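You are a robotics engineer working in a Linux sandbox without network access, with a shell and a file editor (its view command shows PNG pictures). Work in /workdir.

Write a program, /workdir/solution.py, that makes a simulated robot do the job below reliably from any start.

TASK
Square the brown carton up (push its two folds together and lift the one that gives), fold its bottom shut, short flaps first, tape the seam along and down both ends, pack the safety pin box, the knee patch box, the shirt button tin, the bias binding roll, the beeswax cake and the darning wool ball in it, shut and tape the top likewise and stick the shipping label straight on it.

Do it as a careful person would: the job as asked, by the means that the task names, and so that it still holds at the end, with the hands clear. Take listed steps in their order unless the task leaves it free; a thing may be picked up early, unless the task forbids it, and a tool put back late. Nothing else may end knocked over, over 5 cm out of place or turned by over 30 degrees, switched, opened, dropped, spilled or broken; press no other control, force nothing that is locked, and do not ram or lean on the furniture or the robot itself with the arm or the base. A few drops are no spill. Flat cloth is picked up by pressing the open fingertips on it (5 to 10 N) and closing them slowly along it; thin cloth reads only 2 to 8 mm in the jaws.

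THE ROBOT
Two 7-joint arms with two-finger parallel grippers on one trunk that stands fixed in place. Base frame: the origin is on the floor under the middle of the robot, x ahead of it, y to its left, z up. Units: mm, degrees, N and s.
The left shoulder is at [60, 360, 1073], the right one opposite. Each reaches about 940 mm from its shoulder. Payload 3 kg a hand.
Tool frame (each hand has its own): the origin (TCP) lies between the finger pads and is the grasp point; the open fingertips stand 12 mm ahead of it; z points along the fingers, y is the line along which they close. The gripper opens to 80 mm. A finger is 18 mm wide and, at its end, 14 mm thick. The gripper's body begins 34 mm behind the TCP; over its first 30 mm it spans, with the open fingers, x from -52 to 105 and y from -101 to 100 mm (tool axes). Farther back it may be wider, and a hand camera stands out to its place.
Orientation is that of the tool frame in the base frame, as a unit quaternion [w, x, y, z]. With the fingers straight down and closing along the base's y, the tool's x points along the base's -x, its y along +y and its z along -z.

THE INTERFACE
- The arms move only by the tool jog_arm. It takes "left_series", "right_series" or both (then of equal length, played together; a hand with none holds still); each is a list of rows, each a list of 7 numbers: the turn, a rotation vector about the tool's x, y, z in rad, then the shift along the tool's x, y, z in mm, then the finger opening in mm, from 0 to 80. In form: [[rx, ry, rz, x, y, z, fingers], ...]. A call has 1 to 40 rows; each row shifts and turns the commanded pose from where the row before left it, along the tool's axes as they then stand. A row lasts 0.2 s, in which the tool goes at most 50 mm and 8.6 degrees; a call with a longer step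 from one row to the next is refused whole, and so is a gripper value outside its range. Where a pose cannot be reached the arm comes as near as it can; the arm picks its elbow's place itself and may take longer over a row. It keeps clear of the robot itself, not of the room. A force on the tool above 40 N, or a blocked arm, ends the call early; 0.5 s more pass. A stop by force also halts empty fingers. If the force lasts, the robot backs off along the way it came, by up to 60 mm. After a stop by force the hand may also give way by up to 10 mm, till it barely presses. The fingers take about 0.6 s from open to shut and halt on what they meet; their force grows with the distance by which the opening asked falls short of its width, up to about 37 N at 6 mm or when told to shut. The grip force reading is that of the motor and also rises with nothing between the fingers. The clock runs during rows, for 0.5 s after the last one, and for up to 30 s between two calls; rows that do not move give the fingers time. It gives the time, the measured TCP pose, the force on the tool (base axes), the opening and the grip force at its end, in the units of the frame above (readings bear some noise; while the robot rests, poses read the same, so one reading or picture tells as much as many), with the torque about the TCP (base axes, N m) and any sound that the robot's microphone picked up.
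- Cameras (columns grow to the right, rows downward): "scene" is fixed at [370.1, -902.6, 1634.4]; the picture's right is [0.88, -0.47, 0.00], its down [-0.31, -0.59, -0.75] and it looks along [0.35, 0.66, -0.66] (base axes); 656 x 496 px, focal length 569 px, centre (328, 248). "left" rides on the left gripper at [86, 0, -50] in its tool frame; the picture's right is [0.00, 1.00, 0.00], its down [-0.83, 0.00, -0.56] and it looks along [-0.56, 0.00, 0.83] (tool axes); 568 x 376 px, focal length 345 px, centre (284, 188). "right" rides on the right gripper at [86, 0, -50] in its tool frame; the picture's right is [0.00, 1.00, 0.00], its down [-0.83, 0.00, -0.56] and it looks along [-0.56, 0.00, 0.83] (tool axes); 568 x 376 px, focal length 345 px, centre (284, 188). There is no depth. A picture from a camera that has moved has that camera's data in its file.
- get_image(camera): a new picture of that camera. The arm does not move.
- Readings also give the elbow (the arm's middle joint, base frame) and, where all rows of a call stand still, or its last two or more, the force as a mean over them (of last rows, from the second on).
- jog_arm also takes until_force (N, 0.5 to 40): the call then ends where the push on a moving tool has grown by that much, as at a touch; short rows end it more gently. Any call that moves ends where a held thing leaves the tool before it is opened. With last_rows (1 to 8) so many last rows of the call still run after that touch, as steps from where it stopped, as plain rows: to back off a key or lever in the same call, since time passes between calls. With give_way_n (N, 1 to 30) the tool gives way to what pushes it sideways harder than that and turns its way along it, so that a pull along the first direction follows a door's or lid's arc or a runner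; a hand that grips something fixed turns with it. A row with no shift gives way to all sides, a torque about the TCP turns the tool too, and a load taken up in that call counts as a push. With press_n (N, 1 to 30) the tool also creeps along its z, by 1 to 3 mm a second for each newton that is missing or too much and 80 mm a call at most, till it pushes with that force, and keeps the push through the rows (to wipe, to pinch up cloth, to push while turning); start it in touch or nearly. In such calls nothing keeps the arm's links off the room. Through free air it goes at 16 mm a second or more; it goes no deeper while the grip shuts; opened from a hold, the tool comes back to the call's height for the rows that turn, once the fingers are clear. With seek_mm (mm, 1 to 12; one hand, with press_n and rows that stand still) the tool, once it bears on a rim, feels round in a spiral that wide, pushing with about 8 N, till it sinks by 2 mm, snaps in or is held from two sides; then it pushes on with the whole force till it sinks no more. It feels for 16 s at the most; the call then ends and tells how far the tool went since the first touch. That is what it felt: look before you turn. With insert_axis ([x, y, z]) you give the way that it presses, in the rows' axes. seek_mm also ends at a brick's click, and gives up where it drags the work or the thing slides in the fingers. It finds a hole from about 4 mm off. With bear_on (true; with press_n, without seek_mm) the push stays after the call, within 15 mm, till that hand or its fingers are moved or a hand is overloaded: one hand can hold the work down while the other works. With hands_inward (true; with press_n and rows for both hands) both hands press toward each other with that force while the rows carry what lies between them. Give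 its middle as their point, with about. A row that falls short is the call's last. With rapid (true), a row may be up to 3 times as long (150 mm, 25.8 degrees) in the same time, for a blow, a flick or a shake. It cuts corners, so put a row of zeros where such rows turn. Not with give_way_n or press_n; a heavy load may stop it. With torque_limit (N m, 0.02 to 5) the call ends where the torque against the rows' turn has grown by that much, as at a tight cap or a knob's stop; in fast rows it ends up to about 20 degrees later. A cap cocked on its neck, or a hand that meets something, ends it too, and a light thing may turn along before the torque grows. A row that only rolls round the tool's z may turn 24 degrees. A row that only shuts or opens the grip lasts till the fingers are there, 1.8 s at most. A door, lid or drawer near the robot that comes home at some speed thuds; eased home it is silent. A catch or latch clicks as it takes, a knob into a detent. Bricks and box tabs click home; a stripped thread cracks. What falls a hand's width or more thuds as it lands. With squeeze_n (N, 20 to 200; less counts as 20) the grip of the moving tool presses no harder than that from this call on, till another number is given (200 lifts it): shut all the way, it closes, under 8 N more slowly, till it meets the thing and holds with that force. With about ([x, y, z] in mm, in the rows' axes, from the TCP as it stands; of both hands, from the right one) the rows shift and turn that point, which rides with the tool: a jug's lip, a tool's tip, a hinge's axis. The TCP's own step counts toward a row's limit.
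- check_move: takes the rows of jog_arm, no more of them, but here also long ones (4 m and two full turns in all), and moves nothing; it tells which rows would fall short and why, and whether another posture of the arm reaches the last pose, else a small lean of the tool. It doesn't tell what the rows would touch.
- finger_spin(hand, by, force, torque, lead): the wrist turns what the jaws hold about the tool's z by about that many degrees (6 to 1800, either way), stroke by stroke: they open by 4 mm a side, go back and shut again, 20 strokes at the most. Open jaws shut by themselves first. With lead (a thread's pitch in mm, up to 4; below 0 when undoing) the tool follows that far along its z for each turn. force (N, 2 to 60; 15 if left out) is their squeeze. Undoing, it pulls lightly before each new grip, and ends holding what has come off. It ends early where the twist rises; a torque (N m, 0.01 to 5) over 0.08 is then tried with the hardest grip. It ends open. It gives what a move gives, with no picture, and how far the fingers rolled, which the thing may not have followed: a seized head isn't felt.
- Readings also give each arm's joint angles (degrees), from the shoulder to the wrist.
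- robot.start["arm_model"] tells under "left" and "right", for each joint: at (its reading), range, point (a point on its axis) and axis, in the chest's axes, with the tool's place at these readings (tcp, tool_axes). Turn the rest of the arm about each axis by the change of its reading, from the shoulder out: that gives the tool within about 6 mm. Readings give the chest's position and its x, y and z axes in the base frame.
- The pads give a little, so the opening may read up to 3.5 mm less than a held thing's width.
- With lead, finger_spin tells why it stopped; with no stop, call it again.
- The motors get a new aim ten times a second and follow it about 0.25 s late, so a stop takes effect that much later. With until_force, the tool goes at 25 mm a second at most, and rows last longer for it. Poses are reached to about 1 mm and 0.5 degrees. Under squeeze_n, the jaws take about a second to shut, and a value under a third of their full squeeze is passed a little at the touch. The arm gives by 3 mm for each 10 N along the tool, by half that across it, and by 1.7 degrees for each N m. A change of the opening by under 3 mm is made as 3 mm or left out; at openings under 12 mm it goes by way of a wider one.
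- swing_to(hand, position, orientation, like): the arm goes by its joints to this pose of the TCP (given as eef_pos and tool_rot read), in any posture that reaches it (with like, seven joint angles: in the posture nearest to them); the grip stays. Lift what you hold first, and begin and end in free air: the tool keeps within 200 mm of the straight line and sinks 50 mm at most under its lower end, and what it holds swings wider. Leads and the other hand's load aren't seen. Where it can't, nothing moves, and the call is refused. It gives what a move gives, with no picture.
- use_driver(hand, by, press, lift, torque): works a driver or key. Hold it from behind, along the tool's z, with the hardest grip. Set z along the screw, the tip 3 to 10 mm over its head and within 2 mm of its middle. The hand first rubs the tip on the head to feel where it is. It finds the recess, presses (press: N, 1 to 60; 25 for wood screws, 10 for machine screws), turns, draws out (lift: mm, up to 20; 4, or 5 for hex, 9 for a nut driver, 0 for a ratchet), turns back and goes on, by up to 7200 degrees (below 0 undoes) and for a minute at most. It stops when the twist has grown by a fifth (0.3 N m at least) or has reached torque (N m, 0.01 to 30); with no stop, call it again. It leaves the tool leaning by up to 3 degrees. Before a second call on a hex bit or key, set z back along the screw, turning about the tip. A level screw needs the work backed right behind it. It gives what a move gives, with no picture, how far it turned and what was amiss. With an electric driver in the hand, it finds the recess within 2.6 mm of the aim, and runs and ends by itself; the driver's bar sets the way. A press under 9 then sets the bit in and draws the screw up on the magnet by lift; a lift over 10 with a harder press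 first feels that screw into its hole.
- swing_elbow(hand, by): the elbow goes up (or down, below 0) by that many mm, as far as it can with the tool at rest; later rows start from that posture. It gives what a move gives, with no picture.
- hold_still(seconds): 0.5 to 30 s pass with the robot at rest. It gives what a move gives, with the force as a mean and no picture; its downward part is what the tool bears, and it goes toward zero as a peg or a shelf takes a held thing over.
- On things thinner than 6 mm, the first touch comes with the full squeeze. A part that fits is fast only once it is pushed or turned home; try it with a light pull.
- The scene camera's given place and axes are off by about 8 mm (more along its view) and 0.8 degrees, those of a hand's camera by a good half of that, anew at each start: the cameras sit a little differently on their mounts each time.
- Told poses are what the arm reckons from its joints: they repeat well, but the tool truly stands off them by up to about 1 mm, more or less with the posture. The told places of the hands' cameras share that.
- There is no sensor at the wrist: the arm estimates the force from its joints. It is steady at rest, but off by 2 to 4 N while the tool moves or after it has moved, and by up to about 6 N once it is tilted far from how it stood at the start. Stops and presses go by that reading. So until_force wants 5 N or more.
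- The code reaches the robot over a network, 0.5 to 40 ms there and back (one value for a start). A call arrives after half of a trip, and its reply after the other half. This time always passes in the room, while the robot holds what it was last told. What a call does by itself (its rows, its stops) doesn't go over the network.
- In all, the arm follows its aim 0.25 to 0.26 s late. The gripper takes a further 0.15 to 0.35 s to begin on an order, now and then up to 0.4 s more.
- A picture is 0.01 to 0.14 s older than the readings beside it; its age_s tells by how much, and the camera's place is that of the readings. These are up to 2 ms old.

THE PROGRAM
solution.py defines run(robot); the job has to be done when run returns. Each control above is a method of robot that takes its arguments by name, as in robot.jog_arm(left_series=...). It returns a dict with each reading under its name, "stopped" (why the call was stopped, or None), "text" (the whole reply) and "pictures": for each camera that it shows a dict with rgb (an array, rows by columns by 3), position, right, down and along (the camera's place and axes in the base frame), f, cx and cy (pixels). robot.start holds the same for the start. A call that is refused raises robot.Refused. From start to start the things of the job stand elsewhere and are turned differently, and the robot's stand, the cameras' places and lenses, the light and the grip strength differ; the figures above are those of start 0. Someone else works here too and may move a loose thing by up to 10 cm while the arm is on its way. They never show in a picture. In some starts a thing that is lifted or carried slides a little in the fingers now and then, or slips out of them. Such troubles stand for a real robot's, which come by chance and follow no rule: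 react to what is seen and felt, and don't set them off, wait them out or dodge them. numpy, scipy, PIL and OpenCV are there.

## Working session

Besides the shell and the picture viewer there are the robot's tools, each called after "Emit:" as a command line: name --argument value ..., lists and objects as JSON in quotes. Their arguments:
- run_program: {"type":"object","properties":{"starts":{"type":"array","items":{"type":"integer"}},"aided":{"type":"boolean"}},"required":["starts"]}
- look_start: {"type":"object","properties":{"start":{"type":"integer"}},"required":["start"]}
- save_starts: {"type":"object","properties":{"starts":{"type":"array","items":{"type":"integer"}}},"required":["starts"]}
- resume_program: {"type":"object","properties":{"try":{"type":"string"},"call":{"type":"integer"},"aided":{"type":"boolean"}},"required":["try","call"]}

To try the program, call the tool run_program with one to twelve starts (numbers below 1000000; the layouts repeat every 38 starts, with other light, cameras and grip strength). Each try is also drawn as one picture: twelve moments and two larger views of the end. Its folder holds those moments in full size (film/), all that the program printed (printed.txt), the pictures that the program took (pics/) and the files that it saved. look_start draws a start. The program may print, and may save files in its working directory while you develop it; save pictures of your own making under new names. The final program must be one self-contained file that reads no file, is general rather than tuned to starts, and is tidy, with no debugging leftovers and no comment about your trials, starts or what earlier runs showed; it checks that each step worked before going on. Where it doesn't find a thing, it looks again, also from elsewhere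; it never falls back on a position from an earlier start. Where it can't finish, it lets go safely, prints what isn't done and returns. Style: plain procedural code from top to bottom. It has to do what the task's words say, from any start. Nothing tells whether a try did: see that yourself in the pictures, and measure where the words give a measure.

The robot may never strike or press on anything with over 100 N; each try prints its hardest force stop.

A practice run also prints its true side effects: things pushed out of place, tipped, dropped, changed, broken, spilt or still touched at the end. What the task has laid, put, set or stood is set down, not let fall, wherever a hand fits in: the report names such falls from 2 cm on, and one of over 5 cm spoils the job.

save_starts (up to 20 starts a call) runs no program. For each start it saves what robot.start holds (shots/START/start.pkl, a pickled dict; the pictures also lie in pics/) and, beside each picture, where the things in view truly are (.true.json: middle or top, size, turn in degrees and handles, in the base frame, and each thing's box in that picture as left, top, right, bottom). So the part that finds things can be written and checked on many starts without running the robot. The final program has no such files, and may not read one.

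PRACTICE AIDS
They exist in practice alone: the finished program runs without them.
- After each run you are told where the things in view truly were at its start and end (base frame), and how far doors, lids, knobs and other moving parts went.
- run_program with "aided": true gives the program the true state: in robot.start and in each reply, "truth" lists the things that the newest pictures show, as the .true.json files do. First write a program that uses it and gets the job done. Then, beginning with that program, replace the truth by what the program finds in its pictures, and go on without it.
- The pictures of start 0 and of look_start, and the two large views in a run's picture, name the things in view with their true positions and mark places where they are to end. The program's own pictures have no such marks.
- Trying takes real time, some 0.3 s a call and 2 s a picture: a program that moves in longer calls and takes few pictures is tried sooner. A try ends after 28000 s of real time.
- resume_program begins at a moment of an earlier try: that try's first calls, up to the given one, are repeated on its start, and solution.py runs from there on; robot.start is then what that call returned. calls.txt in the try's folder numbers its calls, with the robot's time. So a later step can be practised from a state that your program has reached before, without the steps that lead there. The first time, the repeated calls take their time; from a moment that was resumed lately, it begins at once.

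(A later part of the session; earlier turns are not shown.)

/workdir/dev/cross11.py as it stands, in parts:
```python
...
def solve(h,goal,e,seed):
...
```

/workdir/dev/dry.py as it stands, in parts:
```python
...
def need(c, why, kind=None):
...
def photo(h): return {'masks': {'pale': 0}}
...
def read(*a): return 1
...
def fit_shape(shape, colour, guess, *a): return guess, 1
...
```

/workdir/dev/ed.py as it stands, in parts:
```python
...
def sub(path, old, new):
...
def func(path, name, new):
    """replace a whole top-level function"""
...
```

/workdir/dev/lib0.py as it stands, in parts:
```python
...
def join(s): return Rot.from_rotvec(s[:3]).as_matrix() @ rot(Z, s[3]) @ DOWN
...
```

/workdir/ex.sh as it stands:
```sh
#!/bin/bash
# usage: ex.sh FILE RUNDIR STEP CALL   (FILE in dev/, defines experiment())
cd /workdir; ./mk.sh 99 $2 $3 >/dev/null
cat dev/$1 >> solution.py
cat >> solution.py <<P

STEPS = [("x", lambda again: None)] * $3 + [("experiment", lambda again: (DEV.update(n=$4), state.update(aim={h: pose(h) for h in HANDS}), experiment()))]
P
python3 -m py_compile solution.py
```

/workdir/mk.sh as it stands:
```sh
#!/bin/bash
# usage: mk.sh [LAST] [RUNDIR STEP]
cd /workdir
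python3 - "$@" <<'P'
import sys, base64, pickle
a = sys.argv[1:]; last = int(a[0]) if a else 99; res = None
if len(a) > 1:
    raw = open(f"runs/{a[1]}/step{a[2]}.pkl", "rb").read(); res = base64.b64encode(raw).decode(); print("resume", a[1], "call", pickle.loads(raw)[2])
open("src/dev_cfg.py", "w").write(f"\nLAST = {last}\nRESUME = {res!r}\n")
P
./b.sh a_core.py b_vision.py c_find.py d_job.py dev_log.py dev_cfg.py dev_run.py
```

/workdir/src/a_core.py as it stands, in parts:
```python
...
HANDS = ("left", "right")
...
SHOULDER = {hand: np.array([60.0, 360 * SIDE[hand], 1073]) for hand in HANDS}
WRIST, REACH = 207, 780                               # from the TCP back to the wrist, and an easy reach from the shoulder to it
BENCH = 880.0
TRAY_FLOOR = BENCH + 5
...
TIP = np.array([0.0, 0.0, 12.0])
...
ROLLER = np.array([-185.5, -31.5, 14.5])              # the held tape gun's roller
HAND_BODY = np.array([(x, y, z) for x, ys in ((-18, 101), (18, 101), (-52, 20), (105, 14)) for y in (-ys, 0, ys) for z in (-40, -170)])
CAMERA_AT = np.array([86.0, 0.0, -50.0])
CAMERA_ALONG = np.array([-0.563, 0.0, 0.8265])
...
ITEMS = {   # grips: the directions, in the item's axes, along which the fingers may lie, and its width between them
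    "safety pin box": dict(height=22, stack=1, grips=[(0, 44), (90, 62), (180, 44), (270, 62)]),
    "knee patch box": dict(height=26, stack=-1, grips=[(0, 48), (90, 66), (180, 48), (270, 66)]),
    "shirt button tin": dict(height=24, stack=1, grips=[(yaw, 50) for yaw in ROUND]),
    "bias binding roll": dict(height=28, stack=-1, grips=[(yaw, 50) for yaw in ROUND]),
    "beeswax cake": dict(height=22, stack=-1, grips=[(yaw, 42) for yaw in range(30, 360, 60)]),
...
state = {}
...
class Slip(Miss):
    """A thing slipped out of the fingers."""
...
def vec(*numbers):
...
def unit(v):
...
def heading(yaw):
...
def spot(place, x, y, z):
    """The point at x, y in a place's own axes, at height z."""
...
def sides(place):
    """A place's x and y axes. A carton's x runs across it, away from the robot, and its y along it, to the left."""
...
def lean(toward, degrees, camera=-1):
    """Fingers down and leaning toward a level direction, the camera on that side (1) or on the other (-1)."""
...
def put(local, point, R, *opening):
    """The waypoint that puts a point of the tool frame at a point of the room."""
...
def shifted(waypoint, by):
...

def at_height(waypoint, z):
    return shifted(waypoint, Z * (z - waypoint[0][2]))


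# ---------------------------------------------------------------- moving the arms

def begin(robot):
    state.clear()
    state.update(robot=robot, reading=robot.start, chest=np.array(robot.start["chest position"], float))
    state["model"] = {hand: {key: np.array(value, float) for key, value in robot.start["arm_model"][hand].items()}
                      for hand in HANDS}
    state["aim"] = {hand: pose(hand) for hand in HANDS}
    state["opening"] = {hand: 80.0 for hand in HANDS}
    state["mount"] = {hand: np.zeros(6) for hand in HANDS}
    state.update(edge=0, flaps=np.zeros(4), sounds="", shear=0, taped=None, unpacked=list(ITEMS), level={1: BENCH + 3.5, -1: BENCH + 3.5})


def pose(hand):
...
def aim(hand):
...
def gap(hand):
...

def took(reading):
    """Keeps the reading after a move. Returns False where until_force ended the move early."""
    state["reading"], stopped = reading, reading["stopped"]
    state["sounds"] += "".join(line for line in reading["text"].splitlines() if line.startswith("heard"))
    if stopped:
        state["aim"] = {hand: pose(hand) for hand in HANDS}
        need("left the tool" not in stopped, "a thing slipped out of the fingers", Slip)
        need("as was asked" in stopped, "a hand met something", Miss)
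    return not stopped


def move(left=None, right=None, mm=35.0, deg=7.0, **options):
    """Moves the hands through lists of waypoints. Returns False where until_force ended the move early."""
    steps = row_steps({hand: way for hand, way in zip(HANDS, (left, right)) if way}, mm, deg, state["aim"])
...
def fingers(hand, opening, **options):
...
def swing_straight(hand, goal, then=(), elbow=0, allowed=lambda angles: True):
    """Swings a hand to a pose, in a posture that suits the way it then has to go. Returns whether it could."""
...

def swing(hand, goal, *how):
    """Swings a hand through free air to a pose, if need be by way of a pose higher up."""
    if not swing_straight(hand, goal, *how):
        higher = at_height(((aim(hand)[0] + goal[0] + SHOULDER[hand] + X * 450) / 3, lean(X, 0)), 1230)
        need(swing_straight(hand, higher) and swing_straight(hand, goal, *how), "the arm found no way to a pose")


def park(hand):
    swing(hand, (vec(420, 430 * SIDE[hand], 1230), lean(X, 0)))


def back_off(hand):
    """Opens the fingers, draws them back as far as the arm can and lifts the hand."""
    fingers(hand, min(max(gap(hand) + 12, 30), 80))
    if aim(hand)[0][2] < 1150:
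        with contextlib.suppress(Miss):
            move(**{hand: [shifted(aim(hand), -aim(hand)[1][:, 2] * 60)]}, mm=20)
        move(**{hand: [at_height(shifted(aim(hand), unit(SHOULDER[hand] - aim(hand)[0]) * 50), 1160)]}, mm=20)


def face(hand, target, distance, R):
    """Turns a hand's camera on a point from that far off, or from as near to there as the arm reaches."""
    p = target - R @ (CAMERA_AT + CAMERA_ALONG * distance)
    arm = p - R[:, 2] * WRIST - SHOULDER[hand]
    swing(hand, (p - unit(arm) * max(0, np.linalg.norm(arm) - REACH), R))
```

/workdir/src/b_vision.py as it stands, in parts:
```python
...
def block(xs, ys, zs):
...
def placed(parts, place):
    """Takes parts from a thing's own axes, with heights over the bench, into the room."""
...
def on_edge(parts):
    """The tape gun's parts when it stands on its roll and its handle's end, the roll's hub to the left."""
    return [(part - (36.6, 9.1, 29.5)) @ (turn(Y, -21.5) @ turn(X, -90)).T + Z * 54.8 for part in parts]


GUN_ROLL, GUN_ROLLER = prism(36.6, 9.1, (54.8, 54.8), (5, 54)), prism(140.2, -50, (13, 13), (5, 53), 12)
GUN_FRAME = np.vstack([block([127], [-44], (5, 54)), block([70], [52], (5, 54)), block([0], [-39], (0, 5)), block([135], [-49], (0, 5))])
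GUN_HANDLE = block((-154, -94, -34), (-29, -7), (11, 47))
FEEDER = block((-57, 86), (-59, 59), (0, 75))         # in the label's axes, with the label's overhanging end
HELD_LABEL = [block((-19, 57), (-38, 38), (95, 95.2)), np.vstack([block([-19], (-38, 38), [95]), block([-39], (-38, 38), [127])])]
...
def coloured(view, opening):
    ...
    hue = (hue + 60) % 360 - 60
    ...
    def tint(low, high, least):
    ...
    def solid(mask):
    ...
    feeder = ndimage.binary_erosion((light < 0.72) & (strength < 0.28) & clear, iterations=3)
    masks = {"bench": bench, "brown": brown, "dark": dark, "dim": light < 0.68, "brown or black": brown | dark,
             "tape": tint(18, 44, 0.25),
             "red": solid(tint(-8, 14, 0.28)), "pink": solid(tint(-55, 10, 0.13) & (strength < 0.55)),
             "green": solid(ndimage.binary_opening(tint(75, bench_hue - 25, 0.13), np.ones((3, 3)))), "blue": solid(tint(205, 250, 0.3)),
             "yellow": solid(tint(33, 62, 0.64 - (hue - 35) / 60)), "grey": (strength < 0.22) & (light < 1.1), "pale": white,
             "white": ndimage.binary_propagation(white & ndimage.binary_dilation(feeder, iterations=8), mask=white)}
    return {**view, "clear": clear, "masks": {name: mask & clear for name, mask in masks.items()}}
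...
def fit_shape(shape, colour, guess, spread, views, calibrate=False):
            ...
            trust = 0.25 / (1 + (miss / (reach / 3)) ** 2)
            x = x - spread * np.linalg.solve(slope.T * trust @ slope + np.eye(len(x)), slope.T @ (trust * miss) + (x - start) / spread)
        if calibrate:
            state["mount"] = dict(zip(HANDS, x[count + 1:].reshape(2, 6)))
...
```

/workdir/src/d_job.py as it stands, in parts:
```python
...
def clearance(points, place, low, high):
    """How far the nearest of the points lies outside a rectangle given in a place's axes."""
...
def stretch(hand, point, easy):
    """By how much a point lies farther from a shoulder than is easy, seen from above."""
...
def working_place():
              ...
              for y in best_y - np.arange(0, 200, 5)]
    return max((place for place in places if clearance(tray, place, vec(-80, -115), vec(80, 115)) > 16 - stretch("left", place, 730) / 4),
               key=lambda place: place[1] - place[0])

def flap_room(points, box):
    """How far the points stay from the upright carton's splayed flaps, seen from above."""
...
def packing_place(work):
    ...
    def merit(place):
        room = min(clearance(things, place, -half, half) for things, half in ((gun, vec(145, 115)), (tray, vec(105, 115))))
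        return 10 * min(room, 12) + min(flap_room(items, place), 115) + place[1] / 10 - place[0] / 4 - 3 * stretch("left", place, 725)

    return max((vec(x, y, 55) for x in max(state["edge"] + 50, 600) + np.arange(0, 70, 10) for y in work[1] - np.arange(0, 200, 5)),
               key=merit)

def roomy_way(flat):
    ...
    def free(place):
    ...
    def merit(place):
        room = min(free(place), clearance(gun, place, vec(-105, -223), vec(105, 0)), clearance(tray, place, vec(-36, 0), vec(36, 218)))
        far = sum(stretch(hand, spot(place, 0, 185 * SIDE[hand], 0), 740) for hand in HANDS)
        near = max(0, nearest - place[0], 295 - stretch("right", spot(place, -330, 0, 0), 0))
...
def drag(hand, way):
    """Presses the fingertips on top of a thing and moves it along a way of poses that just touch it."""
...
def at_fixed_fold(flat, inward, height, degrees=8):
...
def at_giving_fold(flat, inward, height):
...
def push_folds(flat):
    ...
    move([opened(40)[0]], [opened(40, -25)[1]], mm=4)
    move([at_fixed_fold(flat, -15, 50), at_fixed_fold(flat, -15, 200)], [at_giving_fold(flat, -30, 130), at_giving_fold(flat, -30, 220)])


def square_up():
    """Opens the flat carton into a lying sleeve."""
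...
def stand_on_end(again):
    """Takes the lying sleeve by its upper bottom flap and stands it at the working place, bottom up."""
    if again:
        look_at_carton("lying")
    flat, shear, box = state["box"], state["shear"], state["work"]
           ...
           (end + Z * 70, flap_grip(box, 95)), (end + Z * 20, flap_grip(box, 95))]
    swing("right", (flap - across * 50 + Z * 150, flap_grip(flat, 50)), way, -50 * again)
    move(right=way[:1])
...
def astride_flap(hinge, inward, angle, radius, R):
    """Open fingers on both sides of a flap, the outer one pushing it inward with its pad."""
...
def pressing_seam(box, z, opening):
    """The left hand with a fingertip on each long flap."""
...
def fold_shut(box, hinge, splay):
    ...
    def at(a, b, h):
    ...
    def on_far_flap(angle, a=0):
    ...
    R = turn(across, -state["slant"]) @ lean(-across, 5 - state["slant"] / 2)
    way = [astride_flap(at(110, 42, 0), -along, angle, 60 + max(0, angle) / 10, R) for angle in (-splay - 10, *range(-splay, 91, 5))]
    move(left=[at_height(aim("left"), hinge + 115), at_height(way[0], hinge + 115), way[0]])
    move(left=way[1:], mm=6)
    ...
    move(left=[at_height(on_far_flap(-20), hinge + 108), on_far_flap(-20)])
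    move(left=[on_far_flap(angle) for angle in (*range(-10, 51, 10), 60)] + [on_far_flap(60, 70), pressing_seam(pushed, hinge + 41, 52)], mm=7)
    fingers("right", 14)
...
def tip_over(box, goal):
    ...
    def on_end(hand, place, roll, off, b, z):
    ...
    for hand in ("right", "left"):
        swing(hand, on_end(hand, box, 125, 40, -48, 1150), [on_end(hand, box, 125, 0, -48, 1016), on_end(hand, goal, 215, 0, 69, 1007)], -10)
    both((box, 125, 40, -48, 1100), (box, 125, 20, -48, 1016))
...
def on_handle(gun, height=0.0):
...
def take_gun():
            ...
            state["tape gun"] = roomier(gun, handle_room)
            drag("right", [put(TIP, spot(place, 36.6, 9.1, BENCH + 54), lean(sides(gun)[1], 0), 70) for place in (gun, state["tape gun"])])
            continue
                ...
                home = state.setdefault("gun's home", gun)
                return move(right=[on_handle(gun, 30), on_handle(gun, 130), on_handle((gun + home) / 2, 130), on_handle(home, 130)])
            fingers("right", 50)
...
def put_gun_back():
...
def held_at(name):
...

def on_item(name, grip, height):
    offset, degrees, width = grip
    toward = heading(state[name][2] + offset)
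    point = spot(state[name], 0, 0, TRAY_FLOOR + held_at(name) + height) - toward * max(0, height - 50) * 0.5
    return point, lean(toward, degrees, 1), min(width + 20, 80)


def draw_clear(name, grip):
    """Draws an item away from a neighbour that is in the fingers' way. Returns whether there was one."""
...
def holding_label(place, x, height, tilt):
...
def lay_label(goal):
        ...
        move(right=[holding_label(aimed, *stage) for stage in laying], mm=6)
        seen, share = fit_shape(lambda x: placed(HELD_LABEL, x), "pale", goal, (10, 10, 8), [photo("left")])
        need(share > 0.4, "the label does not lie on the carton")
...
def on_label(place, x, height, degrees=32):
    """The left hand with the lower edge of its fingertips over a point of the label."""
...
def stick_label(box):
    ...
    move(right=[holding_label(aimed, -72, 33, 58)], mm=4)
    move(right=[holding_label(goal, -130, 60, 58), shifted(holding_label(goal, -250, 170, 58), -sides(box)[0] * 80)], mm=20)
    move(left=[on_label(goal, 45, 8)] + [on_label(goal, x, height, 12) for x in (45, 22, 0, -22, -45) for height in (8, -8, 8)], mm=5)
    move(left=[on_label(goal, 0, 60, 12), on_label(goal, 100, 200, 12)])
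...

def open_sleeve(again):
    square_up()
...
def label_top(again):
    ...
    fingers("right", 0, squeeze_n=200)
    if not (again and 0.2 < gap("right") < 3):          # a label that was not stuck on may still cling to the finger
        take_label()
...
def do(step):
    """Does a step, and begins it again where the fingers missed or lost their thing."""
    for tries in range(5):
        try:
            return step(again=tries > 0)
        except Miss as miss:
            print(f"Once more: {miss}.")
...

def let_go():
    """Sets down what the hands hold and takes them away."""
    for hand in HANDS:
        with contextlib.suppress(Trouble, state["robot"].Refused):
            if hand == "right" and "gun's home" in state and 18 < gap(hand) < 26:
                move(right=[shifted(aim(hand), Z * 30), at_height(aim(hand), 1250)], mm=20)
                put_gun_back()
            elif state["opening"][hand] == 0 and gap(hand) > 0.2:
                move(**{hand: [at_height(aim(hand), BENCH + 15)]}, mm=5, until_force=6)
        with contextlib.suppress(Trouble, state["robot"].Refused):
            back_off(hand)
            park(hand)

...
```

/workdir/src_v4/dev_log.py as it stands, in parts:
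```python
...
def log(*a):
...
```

```bash
cd /workdir && grep -h "left the tool" runs/*/log.txt | cut -c1-200 | sort | uniq | head -40; echo; grep -h "out of reach" runs/109*/log.txt runs/093*/log.txt runs/092*/log.txt | sed 's/<.*(row/ (row/' | awk '{$1="";$3="";$4=""; print}' | cut -c1-220 | head -30
```

```text
SLIP a move was stopped: stopped in row 5 (right hand): the held thing left the tool; the commanded pose is now the measured one
TROUBLE a move was stopped: stopped in row 4 (right hand): the held thing left the tool; the commanded pose is now the measured one ['tape_bottom:1182', 'tape_seam:1006', 'move:196']
[104] tape_seam:1006 jog t=223 |r 601,-218,1215.1 F=0.4,-1.2,0.5 g=0.0 TIGHT r j5=-162 <heard: thud> <stopped in row 4 (right hand): the held thing left the tool> C[514, -55, 1001]/-83/90 BBFk=86  <sh
[105] experiment:1339 jog t=223 |l 591,27,1066.8 F=1.2,1.9,5.7 g=35.4 |r 608,-451,1045.8 F=-0.3,-0.5,0.1 g=0.0 <heard: thud> <stopped in row 5 (right hand): the held thing left the tool> C[514, -55, 1
[105] run_tape:1110 jog t=220 |r 624,-219,1275.8 F=2.1,3.6,4.2 g=0.0 TIGHT r j5=-164 <heard: thud> <stopped in row 27 (right hand): the held thing left the tool> C[533, -52, 1001]/-81/90 BBFk=85 
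[105] run_tape:1140 jog t=219 |l 605,41,1067.4 F=1.0,-0.9,5.8 g=35.7 |r 619,-184,1195.1 F=1.3,3.3,4.0 g=0.0 TIGHT r j5=-159 <heard: thud> <stopped in row 28 (right hand): the held thing left the tool>
[108] press:1171 jog t=219 |l 593,2,1067.0 F=-0.2,1.3,5.9 g=35.5 |r 587,-170,1195.3 F=-1.2,0.3,-0.2 g=0.0 <stopped in row 1 (right hand): the held thing left the tool>
[112] experiment:1339 jog t=281 |r 759,-328,988.2 F=-1.2,-1.0,0.7 g=0.0 <stopped in row 32 (right hand): the held thing left the tool> C[519, -52, 1001]/-84/90  <tape [793, -311, 909]/6/0>
[127] put_gun_back:1121 jog t=273 |r 588,-433,1067.2 F=0.1,-0.9,2.0 g=0.0 <heard: thud> <stopped in row 26 (right hand): the held thing left the tool>
[128] run_tape:1178 jog t=256 |r 646,-488,1073.0 F=0.3,0.2,0.9 g=0.0 <heard: thud> <stopped in row 3 (right hand): the held thing left the tool>
[130] put_gun_back:1057 jog t=281 |r 520,-335,930.0 F=-0.2,1.8,-1.7 g=0.0 <stopped in row 4 (right hand): the held thing left the tool> <tape [552, -353, 909]/6/0>
[131] put_gun_back:1143 jog t=274 |r 668,-368,1198.4 F=2.9,-1.7,0.1 g=0.0 <heard: thud> <stopped in row 7 (right hand): the held thing left the tool>
[141] experiment:1339 jog t=440 |r 759,-347,991.7 F=-1.0,0.7,-0.6 g=0.0 <stopped in row 34 (right hand): the held thing left the tool> C[519, -52, 1001]/-84/90  <tape [817, -333, 909]/16/0>
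[152] take_gun:1136 jog t=312 |r 585,-315,1024.8 F=1.6,0.6,1.5 g=0.0 <stopped in row 4 (right hand): the held thing left the tool>
[155] take_gun:1135 jog t=311 |r 590,-314,1033.0 F=1.9,0.3,-1.0 g=0.0 <stopped in row 4 (right hand): the held thing left the tool>
[164] experiment:1339 jog t=550 |r 759,-331,988.5 F=-0.9,-2.0,-0.3 g=0.0 <stopped in row 39 (right hand): the held thing left the tool> C[519, -52, 1001]/-84/90  <tape [775, -352, 909]/19/0>
[200] experiment:1339 jog t=764 |r 760,-351,992.2 F=-0.8,0.1,0.1 g=0.0 <stopped in row 5 (right hand): the held thing left the tool> <tape [814, -336, 909]/16/0>
[204] set_in_carton:1302 jog t=432 |l 666,232,1105.8 F=0.6,1.7,-3.1 g=40.9 <heard: thud> <stopped in row 7 (left hand): the held thing left the tool>
[216] experiment:1339 jog t=828 |r 759,-349,992.4 F=-1.1,0.7,-3.0 g=0.0 <stopped in row 35 (right hand): the held thing left the tool> C[519, -52, 1001]/-84/90  <tape [798, -349, 909]/30/0>
[313] set_in_carton:1368 jog t=646 |l 730,123,1013.3 F=0.1,0.9,-0.2 g=39.4 <stopped in row 4 (left hand): the held thing left the tool>
[334] take_gun:1136 jog t=698 |l 594,38,991.6 F=-0.4,-0.6,7.9 g=36.0 |r 666,-440,1053.3 F=0.3,-0.6,-0.3 g=0.0 <heard: thud> <stopped in row 6 (right hand): the held thing left the tool>
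[371] run_tape:1153 jog t=806 |l 590,56,991.2 F=-1.3,-5.9,6.1 g=36.0 |r 597,-179,1122.6 F=0.1,2.1,-1.3 g=0.0 TIGHT r j5=-156 <stopped in row 28 (right hand): the held thing left the tool>
[94] run_tape:1088 jog t=199 |l 600,5,1067.4 F=-0.2,-1.3,6.0 g=36.5 |r 596,-302,1268.6 F=-2.8,0.7,1.4 g=0.0 <heard: thud, thud> <stopped in row 25 (right hand): the held thing left the tool> C[516, -8

 set_in_carton:1368   |l 744,344,1097.1 F=1.6,-0.1,-0.6 g=42.9 (row 7: the arm is stretched; short by 10.0 mm and 0.0 degrees)>
 back_off:317   |l 721,-79,1095.5 F=0.0,0.4,-0.6 g=79.8 |r 641,-192,1100.6 F=0.0,2.6,5.9 g=14.0 (row 3: the arm is stretched; short by 20.0 mm and 0.0 degrees)>
 a   out of reach ['do:1498', 'back_off:1612', 'back_off:317', 'move:219']
 stand_on_end:876   |r 522,-106,990.2 F=-2.1,2.0,0.7 g=60.1 TIGHT r j6=-33 (row 2: joint 6 at its end (1 is at the shoulder); short by 12.0 mm and 1.0 degrees)>
 a   out of reach ['do:1486', 'stand_on_end:876', 'move:219']
```

```bash
cd /workdir && cat dev/dry.py | head -80; cat dev/vt.py
```

```text
import sys, glob, pickle, time; sys.path.insert(0, '/workdir/dev')
import kin, caps as CP, layouts as LY
exec("".join(open('/workdir/src/' + f).read() for f in ('a_core.py', 'b_vision.py', 'c_find.py', 'd_job.py')).replace('if abs(missing) < 1 + stiffness / 4:', 'if True:').replace('offset = -10 * along', 'offset = 0 * along'))
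import os; exec(os.environ.get('SET', ''))
np.set_printoptions(precision=0, suppress=True, linewidth=200)
def grid(xs, ys, zs): return block(np.linspace(*xs), np.linspace(*ys), np.linspace(*zs))
HANDPTS = np.vstack([grid((-18, 18, 2), (-101, 101, 9), (-107, -34, 3)), grid((-52, -27, 2), (-20, 20, 2), (-80, -44, 2)), block([72], (-13, 13), (-49, -81)), block([105], (-13, 13), (-62, -81))])
GUNPTS = np.vstack([GUN_ROLL[::2], GUN_ROLLER[::2], GUN_HANDLE]); GUNPTS = np.column_stack([-45 - GUNPTS[:, 0], GUNPTS[:, 1] + 18, 43.5 - GUNPTS[:, 2]])
def layout(s):
    T = LY.things(s)
    for f in glob.glob(f'/workdir/runs/*_start*/step1.pkl'):
        if int(f.split('_start')[1].split('/')[0]) % 38 == s and os.path.exists(f.replace('step1', 'step0')): T.update(pickle.load(open(f, 'rb'))[3])
    if 'order tray' not in T:
        P = np.array([T[i]['centre'][:2] for i in ITEMS]); u = np.linalg.svd(P - P.mean(0))[2][0]
        T['order tray'] = dict(centre=[*P.mean(0), 887], yaw=yaw_of(u), size=[300, 200, 14])
    lb = T.get('shipping label') or dict(centre=[655, -575, 955], yaw=-90); T['shipping label'] = lb
    if 'teal tape gun' not in T: T['teal tape gun'] = dict(centre=[lb['centre'][0] + 65, lb['centre'][1] + 150, 909], yaw=0)
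    if 'brown carton' not in T: g = T['teal tape gun']['centre']; T['brown carton'] = dict(centre=[g[0] - 40, g[1] + 355, 885], yaw=-90)
    if 'label feeder' not in T: T['label feeder'] = dict(centre=[*spot((*lb['centre'][:2], lb['yaw'] + 90), 26, 0, 0)[:2], 917.5], yaw=lb['yaw'], size=[120, 118, 75])
    return T
class Fake:
    Refused = RuntimeError
    def __init__(self, s, T):
        self.start = pickle.load(open('/workdir/shots/0/start.pkl', 'rb')); self.s = s; self.T = T; self.log = {}
        self.q = {h: np.array(self.start[h + '_joint angles']) for h in HANDS}; self.cmd = {h: kin.fk(h, self.q[h])[:2] for h in HANDS}; self.g = {h: 80 for h in HANDS}
        self.obs = {n: (vec(*t['centre'][:2], t['yaw']), np.array(t['size'][:2]) / 2, t['centre'][2] + t['size'][2] / 2) for n, t in T.items() if 'size' in t and 'carton' not in n and 'gun' not in n and n != 'shipping label'}
        g = T['teal tape gun']; g = vec(*g['centre'][:2], g['yaw'])
        for n, (x, y, hx, hy, top) in {'gun roll': (36.6, 9, 54, 54, 938), 'gun handle': (-94, -18, 60, 11, 927), 'gun nose': (115, -25, 38, 38, 935)}.items(): self.obs[n] = (vec(*spot(g, x, y, 0)[:2], g[2]), vec(hx, hy), top)
    def who(self):
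        f = sys._getframe(1); w = []
        while f:
            if f.f_code.co_filename == '<string>' and f.f_code.co_name not in ('move', 'swing', 'swing_straight', 'swing_like', '<genexpr>', 'press', 'fingers', 'park', 'both', 'need', 'set_elbow', '<listcomp>'): w.append(f"{f.f_code.co_name}:{f.f_lineno - OFF}")
            f = f.f_back
        w = w or ['top']
        return w[0] + '@' + w[-1].split(':')[0][:8]
    def note(self, kind, v, extra=''):
        k = (self.w, kind)
        if k not in self.log or v < self.log[k][0]: self.log[k] = (v, extra)
    def judge(self, moving, carton=False):
        gun = "gun's home" in state
        C = {h: CP.caps(h, self.q[h], gun and h == 'right') for h in HANDS}
        d, a, b = CP.clear(C['left'], C['right'], True); self.note('arms', d + 5, a + '/' + b)
        for h in moving:
            r = kin.M[h]['range']; sl = np.minimum(self.q[h] - r[:, 0], r[:, 1] - self.q[h]); self.note('slack ' + h[0], sl.min() * 2, f'j{sl.argmin() + 1} {self.q[h]}')
            p, R = self.cmd[h]; P, rad, nm = CP.pts({k: v for k, v in C[h].items() if k not in ('body', 'cam', 'fing', 'handle', 'roll')})
            H = np.vstack([HANDPTS] + ([GUNPTS] if gun and h == 'right' and R[2, 2] > -.95 else [])); P = np.vstack([P, p + H @ R.T]); rad = np.r_[rad, np.zeros(len(H))]; nm = np.r_[nm, ['hand'] * len(HANDPTS), ['gun'] * (len(H) - len(HANDPTS))]
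            z = np.where(P[:, 0] + rad > state.get('edge', 0), P[:, 2] - rad - BENCH, 999); self.note('obs ' + h[0], z.min(), 'bench/' + nm[z.argmin()])
            P = np.vstack([P, p + block([0], (-50, 50), [12]) @ R.T]) if carton else P; rad = np.r_[rad, np.zeros(len(P) - len(rad))]; nm = np.r_[nm, ['tip'] * (len(P) - len(nm))]
            for n, (pl, half, top) in {**self.obs, **(state.get('cbox', {}) if carton else {})}.items():
                if 'gun' in n and (gun or 'gun' in self.w) or n == state.get('item') or n in state.get('gone', ()): continue
                L = (P[:, :2] - pl[:2]) @ np.array(sides(pl))[:, :2].T
                hd = np.linalg.norm(L, axis=1) - half[0] if n == 'gun roll' or half[0] == half[1] else np.linalg.norm(np.maximum(np.abs(L) - half, 0), axis=1) + np.minimum((np.abs(L) - half).max(1), 0)
                vz = P[:, 2] - top; dd = np.where((hd > 0) & (vz > 0), np.hypot(hd, vz), np.maximum(hd, vz)) - rad; self.note('obs ' + h[0], dd.min(), n + '/' + nm[dd.argmin()])
    def reply(self):
        r = {'stopped': None, 'text': ''}
        for h in HANDS:
            x, y, z, w = Rotation.from_matrix(self.cmd[h][1]).as_quat()
            r.update({h + '_eef_pos': self.cmd[h][0], h + '_tool_rot': [w, x, y, z], h + '_ft_force': [0, 0, 14 + (h == 'left')], h + '_finger_gap': self.g[h], h + '_joint angles': self.q[h]})
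        return r
    def jog_arm(self, **kw):
        self.w = self.who(); hs = [h for h in HANDS if h + '_series' in kw]; n = len(kw[hs[0] + '_series'])
        for i in range(n):
            for h in hs:
                row = kw[h + '_series'][i]; p, R = self.cmd[h]; self.cmd[h] = p + R @ row[3:6], R @ Rotation.from_rotvec(row[:3]).as_matrix(); self.g[h] = row[6]
                self.q[h], e, a = kin.ik(h, *self.cmd[h], self.q[h], 25, 1.0); self.note('REACH ' + h[0], 20 - 10 * max(e, a), str(self.q[h]))
            if i % 3 == 0 or i == n - 1: self.judge(hs)
        if VERB and any(v in self.w for v in VERB): print('  ', self.w, *[f"{h[0]} {self.cmd[h][0]} q{self.q[h]} e{arm_shape(h, self.q[h], self.cmd[h])[2]:.0f}" for h in hs])
        return self.reply()
    def swing_to(self, hand, position, orientation, like):
        self.w = self.who(); w, x, y, z = orientation; self.cmd[hand] = np.array(position), Rotation.from_quat([x, y, z, w]).as_matrix()
        q0 = self.q[hand]; q1, e, a = kin.ik(hand, *self.cmd[hand], like); goal = self.cmd[hand]; w0 = self.w; self.w = 'SW ' + w0
        for k in np.linspace(0, 1, 9)[1:-1]:
            self.q[hand] = q0 + (q1 - q0) * k; self.cmd[hand] = kin.fk(hand, self.q[hand])[:2]; self.judge([hand], True)
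        self.q[hand] = q1; self.cmd[hand] = goal; self.w = w0; self.note('REACH ' + hand[0], 20 - 10 * max(e, a), str(self.q[hand])); self.judge([hand])
        if VERB and any(v in self.w for v in VERB): print('  ', self.w, 'swing', hand[0], self.cmd[hand][0], self.q[hand], round(arm_shape(hand, self.q[hand], self.cmd[hand])[2]))
        return self.reply()
OFF = sum(len(open('/workdir/src/' + f).readlines()) for f in ('a_core.py', 'b_vision.py', 'c_find.py'))
def need(c, why, kind=None):
    if not c and 'posture' in why: r = state['robot']; r.w = r.who(); print('NO POSTURE', r.s, r.w); raise Trouble(why)
def heard(): return 'rip'
import sys, glob, pickle; sys.path.insert(0,'/workdir/dev')
from views import load, sheet
exec("".join(open('/workdir/src/' + f).read() for f in ('a_core.py', 'b_vision.py', 'c_find.py', 'd_job.py')))
np.set_printoptions(precision=2, suppress=True, linewidth=200)
def getv(run, n, opening=80):
    d = load(glob.glob(f'/workdir/runs/{run}*/views/{n:03d}.pkl')[0]); return coloured(d['view'], d['reading'].get(d['hand'] + '_finger_gap', opening)), d
def setstate(run, step):
    state.clear(); state.update(pickle.load(open(glob.glob(f'/workdir/runs/{run}*/step{step}.pkl')[0], 'rb'))[1])
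def draw(view, parts, col=(255,0,255)):
    im = view['rgb'].copy()
    for p in silhouette(view, parts)[2]: cv2.circle(im, (int(p[0]), int(p[1])), 1, col, -1)
    return im
```

```bash
cd /workdir && cp -r src src_v5 && python3 - <<'P'
import sys; sys.path.insert(0,'dev')
from ed import *
func(A, "took", '''
def took(reading):
    """Keeps the reading after a move. Returns False where until_force ended the move early."""
    state["reading"], stopped = reading, reading["stopped"]
    state["sounds"] += "".join(line for line in reading["text"].splitlines() if line.startswith("heard"))
    if stopped:
        state["aim"] = {hand: pose(hand) for hand in HANDS}
        if "left the tool" in stopped:
            state["opening"].update({hand: max(gap(hand), 30) for hand in HANDS if hand + " hand" in stopped})
            raise Slip("a thing slipped out of the fingers")
        need("as was asked" in stopped, "a hand met something", Miss)
    return not stopped
''')
func(A, "swing", '''
def swing(hand, goal, *how):
    """Swings a hand through free air to a pose, if need be by way of a pose higher up and nearer to the shoulder."""
    if swing_straight(hand, goal, *how):
        return
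    higher = at_height(((aim(hand)[0] + goal[0] + SHOULDER[hand] + X * 450) / 3, lean(X, 0)), 1230)
    if not swing_straight(hand, higher):
        move(**{hand: [within_reach(hand, waypoint) for waypoint in (at_height(aim(hand), 1230), (higher[0], aim(hand)[1]))]})
    need(swing_straight(hand, goal, *how) or swing_straight(hand, higher) and swing_straight(hand, goal, *how),
         "the arm found no way to a pose")
''')
func(A, "back_off", '''
def back_off(hand):
    """Sets down what the fingers hold, opens them, draws them back as far as the arm can and lifts the hand."""
    if state["opening"][hand] == 0 and gap(hand) > 1.5:
        with contextlib.suppress(Miss):
            move(**{hand: [at_height(aim(hand), BENCH + 15)]}, mm=5, until_force=6)
    fingers(hand, min(max(gap(hand) + 12, 30), 80))
    if aim(hand)[0][2] < 1150:
        with contextlib.suppress(Miss):
            move(**{hand: [shifted(aim(hand), -aim(hand)[1][:, 2] * 60)]}, mm=20)
        move(**{hand: [at_height(shifted(aim(hand), unit(SHOULDER[hand] - aim(hand)[0]) * 50), 1160)]}, mm=20)
''')
func(A, "face", '''
def face(hand, target, distance, R):
    """Turns a hand's camera on a point from that far off, or from as near to there as the arm reaches."""
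    swing(hand, within_reach(hand, put(CAMERA_AT + CAMERA_ALONG * distance, target, R)))
''')
sub(A, '''def at_height(waypoint, z):
    return shifted(waypoint, Z * (z - waypoint[0][2]))
''', '''def at_height(waypoint, z):
    return shifted(waypoint, Z * (z - waypoint[0][2]))


def within_reach(hand, waypoint):
    """The waypoint, drawn toward the shoulder if the arm would have to stretch for it."""
    arm = waypoint[0] - waypoint[1][:, 2] * WRIST - SHOULDER[hand]
    return shifted(waypoint, -unit(arm) * max(0, np.linalg.norm(arm) - REACH))
''')
func(D, "on_item", '''
def on_item(name, grip, height):
    offset, degrees, width = grip
    toward = heading(state[name][2] + offset)
    point = spot(state[name], 0, 0, TRAY_FLOOR + held_at(name) + height) - toward * max(0, height - 50) * 0.5
    waypoint = point, lean(toward, degrees, 1), min(width + 20, 80)
    return within_reach("left", waypoint) if height > 50 else waypoint
''')
func(D, "let_go", '''
def let_go():
    """Sets down what the hands hold and takes them away."""
    for hand in HANDS:
        with contextlib.suppress(Trouble, state["robot"].Refused):
            if hand == "right" and "gun's home" in state and 18 < gap(hand) < 26:
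                move(right=[shifted(aim(hand), Z * 30), at_height(aim(hand), 1250)], mm=20)
                put_gun_back()
        with contextlib.suppress(Trouble, state["robot"].Refused):
            back_off(hand)
            park(hand)
''')
P
./mk.sh 10 109_start113 10
```

```text
resume 109_start113 call 206
built
```

```bash
cd /workdir && cat > dev/e113.py <<'P'
def experiment():
    name = "safety pin box"; state["opening"]["left"] = 0
    box, side = state["box"], 1; across, along = sides(box)
    deg = math.degrees(math.acos(-aim("left")[1][2, 2])); log("deg", deg)
    def in_carton(z): return spot(box, 35 * side, 0, z) + along * max(0, z - 1065), lean(across * side, deg, 1)
    swing("left", in_carton(1120), [in_carton(1065), in_carton(900)])
    log("done")
P
./ex.sh e113.py 109_start113 10 214
```

```text
(no output)
```

Emit:
resume_program --try "109_start113" --call 214

```text
start 113: the program ran to its end; ended at 444 s after 6 calls; force stops 0; side effects: kit pins is still touched; picture: runs/110_start113/film.png
truly, at the start (base frame, mm): safety pin box middle [831.0, 372.0, 896.0], turned -84.0 degrees; brown carton inside top [695.0, -60.0, 958.0], turned -90.0 degrees; knee patch box middle [834.0, 280.0, 898.0], turned -92.0 degrees; shirt button tin middle [837.0, 188.0, 897.0], turned -84.0 degrees; bias binding roll middle [923.0, 375.0, 899.0], turned -92.0 degrees; beeswax cake middle [926.0, 283.0, 896.0], turned -84.0 degrees; darning wool ball middle [929.0, 191.0, 901.0], turned -92.0 degrees; shipping label middle [684.0, -560.0, 955.0], turned -90.0 degrees; brown carton back bottom flap middle [651.0, -210.0, 891.0], turned to 0.0 degrees (shut 90.0, open 0.0); brown carton back wall middle [735.0, -210.0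, 891.0], turned to 178.0 degrees (shut 90.0, open 0.0); brown carton front bottom flap middle [651.0, -60.0, 882.0], turned to 0.0 degrees (shut 90.0, open 0.0); brown carton left bottom flap middle [655.0, -25.0, 888.0], turned to 0.0 degrees (shut 90.0, open 0.0); brown carton left wall middle [735.0, -25.0, 888.0], turned to 2.0 degrees (shut 90.0, open 0.0); repair ticket middle [670.0, 510.0, 881.0], turned -90.0 degrees; brown carton back top flap middle [819.0, -210.0, 891.0], turned to 0.0 degrees (shut 90.0, open 0.0)
truly, at the end (base frame, mm): brown carton middle [680.0, 55.0, 927.0], turned -34.0 degrees; safety pin box middle [613.0, 53.0, 1110.0], turned 56.0 degrees; brown carton inside top [636.0, -8.0, 888.0], turned -34.0 degrees; knee patch box middle [834.0, 280.0, 898.0], turned -92.0 degrees; shirt button tin middle [837.0, 188.0, 897.0], turned -84.0 degrees; bias binding roll middle [923.0, 375.0, 899.0], turned -92.0 degrees; beeswax cake middle [926.0, 283.0, 896.0], turned -84.0 degrees; darning wool ball middle [929.0, 191.0, 901.0], turned -92.0 degrees; shipping label middle [684.0, -560.0, 955.0], turned -90.0 degrees; brown carton left top flap middle [521.0, 71.0, 995.0], turned to -46.9 degrees (shut 90.0, open 0.0); brown carton front top flap middle [701.0, 85.0, 983.0], turned to -74.6 degrees (shut 90.0, open 0.0); brown carton left wall middle [544.0, 55.0, 927.0], turned to 90.1 degrees (shut 90.0, open 0.0); brown carton back top flap middle [572.0, -102.0, 983.0], turned to -74.5 degrees (shut 90.0, open 0.0); brown carton back wall middle [592.0, -71.0, 927.0], turned to 89.9 degrees (shut 90.0, open 0.0); brown carton right top flap middle [751.0, -87.0, 995.0], turned to -47.0 degrees (shut 90.0, open 0.0); brown carton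 left bottom flap middle [575.0, 33.0, 886.0], turned to 89.8 degrees (shut 90.0, open 0.0)
truly, parts that move: brown carton back bottom flap turns from 90 (shut) to 0 (open) degrees: 0 at the start, -10.5 to 90.3 on the way, 90.1 at the end; brown carton back wall turns from 90 (shut) to 0 (open) degrees: 178 at the start, 89.6 to 178 on the way, 89.9 at the end; brown carton front bottom flap turns from 90 (shut) to 0 (open) degrees: 0 at the start, -7.1 to 90.3 on the way, 90.1 at the end; brown carton left bottom flap turns from 90 (shut) to 0 (open) degrees: 0 at the start, 0 to 90 on the way, 89.8 at the end; brown carton left wall turns from 90 (shut) to 0 (open) degrees: 2 at the start, 2 to 90.4 on the way, 90.1 at the end; brown carton back top flap turns from 90 (shut) to 0 (open) degrees: 0 at the start, -108.9 to 1.1 on the way, -74.5 at the end; gummed tape dispenser lever turns from 0 (shut) to 65 (open) degrees: -0 at the start, -0 to -0 on the way, -0 at the end; brown carton left top flap turns from 90 (shut) to 0 (open) degrees: 0 at the start, -47.2 to 0 on the way, -46.9 at the end
ALL DONE
```

```bash
cd /workdir && cut -c1-200 runs/110_start113/log.txt
```

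```text
==== 10 experiment call 206 cpu 1 [638.   -7.7  55.6]
deg 23.03084854416401
[214] experiment:1696 swing_to REFUSED it found no way there; nothing moved
[214] experiment:1696 swing_to REFUSED it found no way there; nothing moved
[214] experiment:1696 swing_to REFUSED it found no way there; nothing moved
[214] experiment:1696 swing_to REFUSED it found no way there; nothing moved
[215] experiment:1696 jog t=440 |l 649,286,1229.7 F=1.7,-1.8,0.4 g=42.8
[216] experiment:1696 swi t=444 |l 612,52,1120.4 F=0.1,1.0,0.3 g=42.8 q=33,13,3,95,-25,74,-81
done
```

```bash
cd /workdir && python3 - <<'P'
import sys, re; sys.path.insert(0,'dev')
from ed import *
func(D, "open_sleeve", "")
s = open(D).read()
s = s.replace("open_sleeve", "square_up")
s = re.sub(r"^(def \w+)\(again\):", r"\1():", s, flags=re.M)
s = s.replace("    if again:\n", '    if state["again"]:\n').replace("-50 * again)", '-50 * state["again"])')
s = s.replace("if not (again and 0.2", 'if not (state["again"] and 0.2')
s = s.replace('''    for tries in range(5):
        try:
            return step(again=tries > 0)''', '''    for tries in range(5):
        state["again"] = tries > 0
        try:
            return step()''')
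open(D, "w").write(s)
P
sed -i 's/lambda again:/lambda:/g' ex.sh; grep -n "again" src/d_job.py dev/dry.py | head -20; awk 'length > 130 {print FILENAME": "FNR": "length}' src/[abcd]_*.py; sed -n 80,140p dev/dry.py
```

```text
src/d_job.py:169:    if state["again"]:
src/d_job.py:179:    swing("right", (flap - across * 50 + Z * 150, flap_grip(flat, 50)), way, -50 * state["again"])
src/d_job.py:219:    """Fingertips against the outside of a flap that leans inward by an angle."""
src/d_job.py:436:    """The left hand's way over the right arm, down to where it holds the carton against the roller's push."""
src/d_job.py:538:    """Tapes the seam, and does it again with a fresh grip where the tape did not take or the gun slipped out."""
src/d_job.py:671:    if state["again"]:
src/d_job.py:820:    if not (state["again"] and 0.2 < gap("right") < 3):          # a label that was not stuck on may still cling to the finger
src/d_job.py:838:    """Does a step, and begins it again where the fingers missed or lost their thing."""
src/d_job.py:840:        state["again"] = tries > 0
src/a_core.py: 32: 135
src/a_core.py: 152: 138
src/b_vision.py: 48: 137
src/b_vision.py: 103: 137
src/b_vision.py: 232: 135
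src/d_job.py: 33: 138
src/d_job.py: 49: 134
src/d_job.py: 51: 132
src/d_job.py: 64: 135
src/d_job.py: 137: 137
src/d_job.py: 291: 133
src/d_job.py: 301: 143
src/d_job.py: 360: 141
src/d_job.py: 413: 139
src/d_job.py: 420: 132
src/d_job.py: 715: 135
src/d_job.py: 745: 134
def heard(): return 'rip'
def photo(h): return {'masks': {'pale': 0}}
def still_there(*a): return True
def find_carton(form, views):
    guess = state['box']; state['shear'] = {'flat': 2, 'lying': 32, 'sleeve': 32}.get(form, 90)
    C = carton_parts(form, state['shear'], state['flaps'] if form == 'open' else [88 * (form in ('shut', 'bottom up'))] * 4).reshape(-1, 3); lo, hi = C.min(0), C.max(0)
    state['cbox'] = {'CARTON': (vec(*spot(guess, *(lo + hi)[:2] / 2, 0)[:2], guess[2]), (hi - lo)[:2] / 2, BENCH + hi[2])}
    return True
def project(*a): return None
def read(*a): return 1
def shows(*a): return 1
def fit_shape(shape, colour, guess, *a): return guess, 1
def has_moved(name, hand):
    if name in ITEMS: state['gone'] = state.get('gone', ()) + (name,)
    return False
def find_flat(near): return near
def fit_carton(place, form, views): return place, 2, 0, 1
_gap = gap
def gap(h): return {'take_gun': 22, 'take_item': 45}.get(sys._getframe(1).f_code.co_name, 3)
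def survey():
    T = state['robot'].T
    for n, m in (('tray', 'order tray'), ('tape gun', 'teal tape gun'), ('label', 'shipping label'), *[(i, i) for i in ITEMS]): state[n] = vec(*T[m]['centre'][:2], T[m]['yaw'] + 90 * (n == 'label'))
    c = T['brown carton']; c = vec(*c['centre'][:2], c['yaw']); g = T['teal tape gun']['centre'][0]
    state['edge'] = EDGE.get(state['robot'].s, min(585, round((T['shipping label']['centre'][0] - 99 - 35) / 50) * 50 + 35))
    for h in HANDS: park(h)
    return vec(*spot(c, 75, 0, 0)[:2], c[2] + 90)
EDGE = pickle.load(open('/workdir/dev/edges.pkl', 'rb')) if glob.glob('/workdir/dev/edges.pkl') else {}
VERB = []
def one(s):
    T = layout(s)
    if any(n not in T for n in ('teal tape gun', 'order tray', 'brown carton', 'shipping label', *ITEMS)): print('skip', s); return s, {}
    r = Fake(s, T); begin(r)
    try: [step(False) for _, step in STEPS]
    except Trouble as t: print('TROUBLE', s, t, r.w)
    w = working_place(); print(s, state['edge'], w, packing_place(w), end=';  '); return s, r.log
if __name__ == '__main__':
    from multiprocessing import Pool
    starts = eval(sys.argv[1]); limit = float(sys.argv[2]); VERB = sys.argv[3:]; out = {}
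    for s, lg in Pool(2).map(one, starts):
        for k, (v, extra) in lg.items(): out.setdefault(k, []).append((v, s, extra))
    for k, L in out.items():
        bad = sorted(x for x in L if x[0] < limit)
        if bad and not ('feeder' in bad[0][2] and bad[0][0] > 2): print(f"{k[0]:26s}{k[1]:9s} {bad[0][0]:5.0f} {bad[0][2]}  {len(bad)}: {[b[1] for b in bad[:5]]}")
```

```bash
cd /workdir && sed -i 's/try: \[step(False) for _, step in STEPS\]/try: [(state.update(again=False), step()) for _, step in STEPS]/' dev/dry.py && python3 - <<'P'
import sys, re; sys.path.insert(0,'dev')
from ed import *
sub(B, '''    return [(part - (36.6''', '''    return [(part - (36.6''')
sub(A, '''    state.update(edge=0, flaps=np.zeros(4), sounds="", shear=0, taped=None, unpacked=list(ITEMS), level={1: BENCH + 3.5, -1: BENCH + 3.5})''',
'''    state["level"] = {stack: BENCH + 3.5 for stack in (1, -1)}
    state.update(edge=0, flaps=np.zeros(4), sounds="", shear=0, taped=None, unpacked=list(ITEMS))''')
sub(A, '''HAND_BODY = np.array([(x, y, z) for x, ys in ((-18, 101), (18, 101), (-52, 20), (105, 14)) for y in (-ys, 0, ys) for z in (-40, -170)])''',
'''HAND_BODY = np.array([(x, y, z) for x, half in ((-18, 101), (18, 101), (-52, 20), (105, 14))
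                      for y in (-half, 0, half) for z in (-40, -170)])''')
sub(B, '''GUN_FRAME = np.vstack([block([127], [-44], (5, 54)), block([70], [52], (5, 54)), block([0], [-39], (0, 5)), block([135], [-49], (0, 5))])''',
'''GUN_FRAME = np.vstack([block([127], [-44], (5, 54)), block([70], [52], (5, 54)),
                       block([0], [-39], (0, 5)), block([135], [-49], (0, 5))])''')
sub(B, '''    masks = {"bench": bench, "brown": brown, "dark": dark, "dim": light < 0.68, "brown or black": brown | dark,
             "tape": tint(18, 44, 0.25),
             "red": solid(tint(-8, 14, 0.28)), "pink": solid(tint(-55, 10, 0.13) & (strength < 0.55)),
             "green": solid(ndimage.binary_opening(tint(75, bench_hue - 25, 0.13), np.ones((3, 3)))), "blue": solid(tint(205, 250, 0.3)),
             "yellow": solid(tint(33, 62, 0.64 - (hue - 35) / 60)), "grey": (strength < 0.22) & (light < 1.1), "pale": white,
''', '''    masks = {"bench": bench, "brown": brown, "dark": dark, "dim": light < 0.68, "brown or black": brown | dark,
             "tape": tint(18, 44, 0.25), "blue": solid(tint(205, 250, 0.3)),
             "red": solid(tint(-8, 14, 0.28)), "pink": solid(tint(-55, 10, 0.13) & (strength < 0.55)),
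             "green": solid(ndimage.binary_opening(tint(75, bench_hue - 25, 0.13), np.ones((3, 3)))),
             "yellow": solid(tint(33, 62, 0.64 - (hue - 35) / 60)), "grey": (strength < 0.22) & (light < 1.1), "pale": white,
''')
sub(B, '''            x = x - spread * np.linalg.solve(slope.T * trust @ slope + np.eye(len(x)), slope.T @ (trust * miss) + (x - start) / spread)
''', '''            pull = slope.T @ (trust * miss) + (x - start) / spread
            x = x - spread * np.linalg.solve(slope.T * trust @ slope + np.eye(len(x)), pull)
''')
sub(D, '''    return max((place for place in places if clearance(tray, place, vec(-80, -115), vec(80, 115)) > 16 - stretch("left", place, 730) / 4),
               key=lambda place: place[1] - place[0])''', '''    free = [place for place in places
            if clearance(tray, place, vec(-80, -115), vec(80, 115)) > 16 - stretch("left", place, 730) / 4]
    need(free, "there is no room to work on the carton")
    return max(free, key=lambda place: place[1] - place[0])''')
sub(D, '''        return 10 * min(room, 12) + min(flap_room(items, place), 115) + place[1] / 10 - place[0] / 4 - 3 * stretch("left", place, 725)

    return max((vec(x, y, 55) for x in max(state["edge"] + 50, 600) + np.arange(0, 70, 10) for y in work[1] - np.arange(0, 200, 5)),
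               key=merit)''', '''        awkward = place[0] / 4 - place[1] / 10 + 3 * stretch("left", place, 725)
        return 10 * min(room, 12) + min(flap_room(items, place), 115) - awkward

    xs, ys = max(state["edge"] + 50, 600) + np.arange(0, 70, 10), work[1] - np.arange(0, 200, 5)
    return max((vec(x, y, 55) for x in xs for y in ys), key=merit)''')
sub(D, '''        room = min(free(place), clearance(gun, place, vec(-105, -223), vec(105, 0)), clearance(tray, place, vec(-36, 0), vec(36, 218)))''',
'''        room = min(free(place), clearance(gun, place, vec(-105, -223), vec(105, 0)),
                   clearance(tray, place, vec(-36, 0), vec(36, 218)))''')
sub(D, '''    move([at_fixed_fold(flat, -15, 50), at_fixed_fold(flat, -15, 200)], [at_giving_fold(flat, -30, 130), at_giving_fold(flat, -30, 220)])''',
'''    move([at_fixed_fold(flat, -15, 50), at_fixed_fold(flat, -15, 200)],
         [at_giving_fold(flat, -30, 130), at_giving_fold(flat, -30, 220)])''')
sub(D, '''    way = [astride_flap(at(110, 42, 0), -along, angle, 60 + max(0, angle) / 10, R) for angle in (-splay - 10, *range(-splay, 91, 5))]''',
'''    way = [astride_flap(at(110, 42, 0), -along, angle, 60 + max(0, angle) / 10, R)
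           for angle in (-splay - 10, *range(-splay, 91, 5))]''')
sub(D, '''    move(left=[on_far_flap(angle) for angle in (*range(-10, 51, 10), 60)] + [on_far_flap(60, 70), pressing_seam(pushed, hinge + 41, 52)], mm=7)''',
'''    move(left=[*map(on_far_flap, range(-10, 61, 10)), on_far_flap(60, 70), pressing_seam(pushed, hinge + 41, 52)], mm=7)''')
sub(D, '''        swing(hand, on_end(hand, box, 125, 40, -48, 1150), [on_end(hand, box, 125, 0, -48, 1016), on_end(hand, goal, 215, 0, 69, 1007)], -10)''',
'''        ahead = [on_end(hand, box, 125, 0, -48, 1016), on_end(hand, goal, 215, 0, 69, 1007)]
        swing(hand, on_end(hand, box, 125, 40, -48, 1150), ahead, -10)''')
sub(D, '''            drag("right", [put(TIP, spot(place, 36.6, 9.1, BENCH + 54), lean(sides(gun)[1], 0), 70) for place in (gun, state["tape gun"])])''',
'''            R = lean(sides(gun)[1], 0)
            drag("right", [put(TIP, spot(place, 36.6, 9.1, BENCH + 54), R, 70) for place in (gun, state["tape gun"])])''')
sub(D, '''                return move(right=[on_handle(gun, 30), on_handle(gun, 130), on_handle((gun + home) / 2, 130), on_handle(home, 130)])''',
'''                return move(right=[on_handle(gun, 30), *[on_handle(place, 130) for place in np.linspace(gun, home, 3)]])''')
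sub(D, '''        seen, share = fit_shape(lambda x: placed(HELD_LABEL, x), "pale", goal, (10, 10, 8), [photo("left")])''', '''        seen, share = fit_shape(lambda x: placed(HELD_LABEL, x), "pale", goal, (10, 10, 8), [photo("left")])''')
sub(D, '''    move(left=[on_label(goal, 45, 8)] + [on_label(goal, x, height, 12) for x in (45, 22, 0, -22, -45) for height in (8, -8, 8)], mm=5)''',
'''    dabs = [on_label(goal, x, height, 12) for x in (45, 22, 0, -22, -45) for height in (8, -8, 8)]
    move(left=[on_label(goal, 45, 8), *dabs], mm=5)''')
sub(D, '''    move(right=[holding_label(goal, -130, 60, 58), shifted(holding_label(goal, -250, 170, 58), -sides(box)[0] * 80)], mm=20)''','''    move(right=[holding_label(goal, -130, 60, 58), shifted(holding_label(goal, -250, 170, 58), -sides(box)[0] * 80)], mm=20)''')
P
awk 'length > 130 {print FILENAME": "FNR": "length": "$0}' src/[abcd]_*.py; ./mk.sh; OMP_NUM_THREADS=1 timeout 500 python3 dev/dry.py "[0,2,3,6]" 6 | head -30
```

```text
src/d_job.py: 723: 135:     """Lays the held label on the top, and lays it anew until the left hand's camera sees it straight. Returns where the hand aimed."""
built
0 536 [618. -50.   1.] [ 600. -125.   55.];  3 584 [666. -10.   5.] [634. -10.  55.];  2 388 [600. -10.   5.] [600. -80.  55.];  6 532 [614. -10.   5.] [600. -35.  55.];  run_tape:490@tape_top     obs r         5 order tray/hand  1: [2]
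```

```bash
cd /workdir && python3 - <<'P'
import sys; sys.path.insert(0,'dev')
from ed import *
sub(D, '''    """Lays the held label on the top, and lays it anew until the left hand's camera sees it straight. Returns where the hand aimed."""''',
'''    """Lays the held label on the top, anew until the left hand's camera sees it straight. Returns where the hand aimed."""''')
P
./mk.sh
```

```text
built
```

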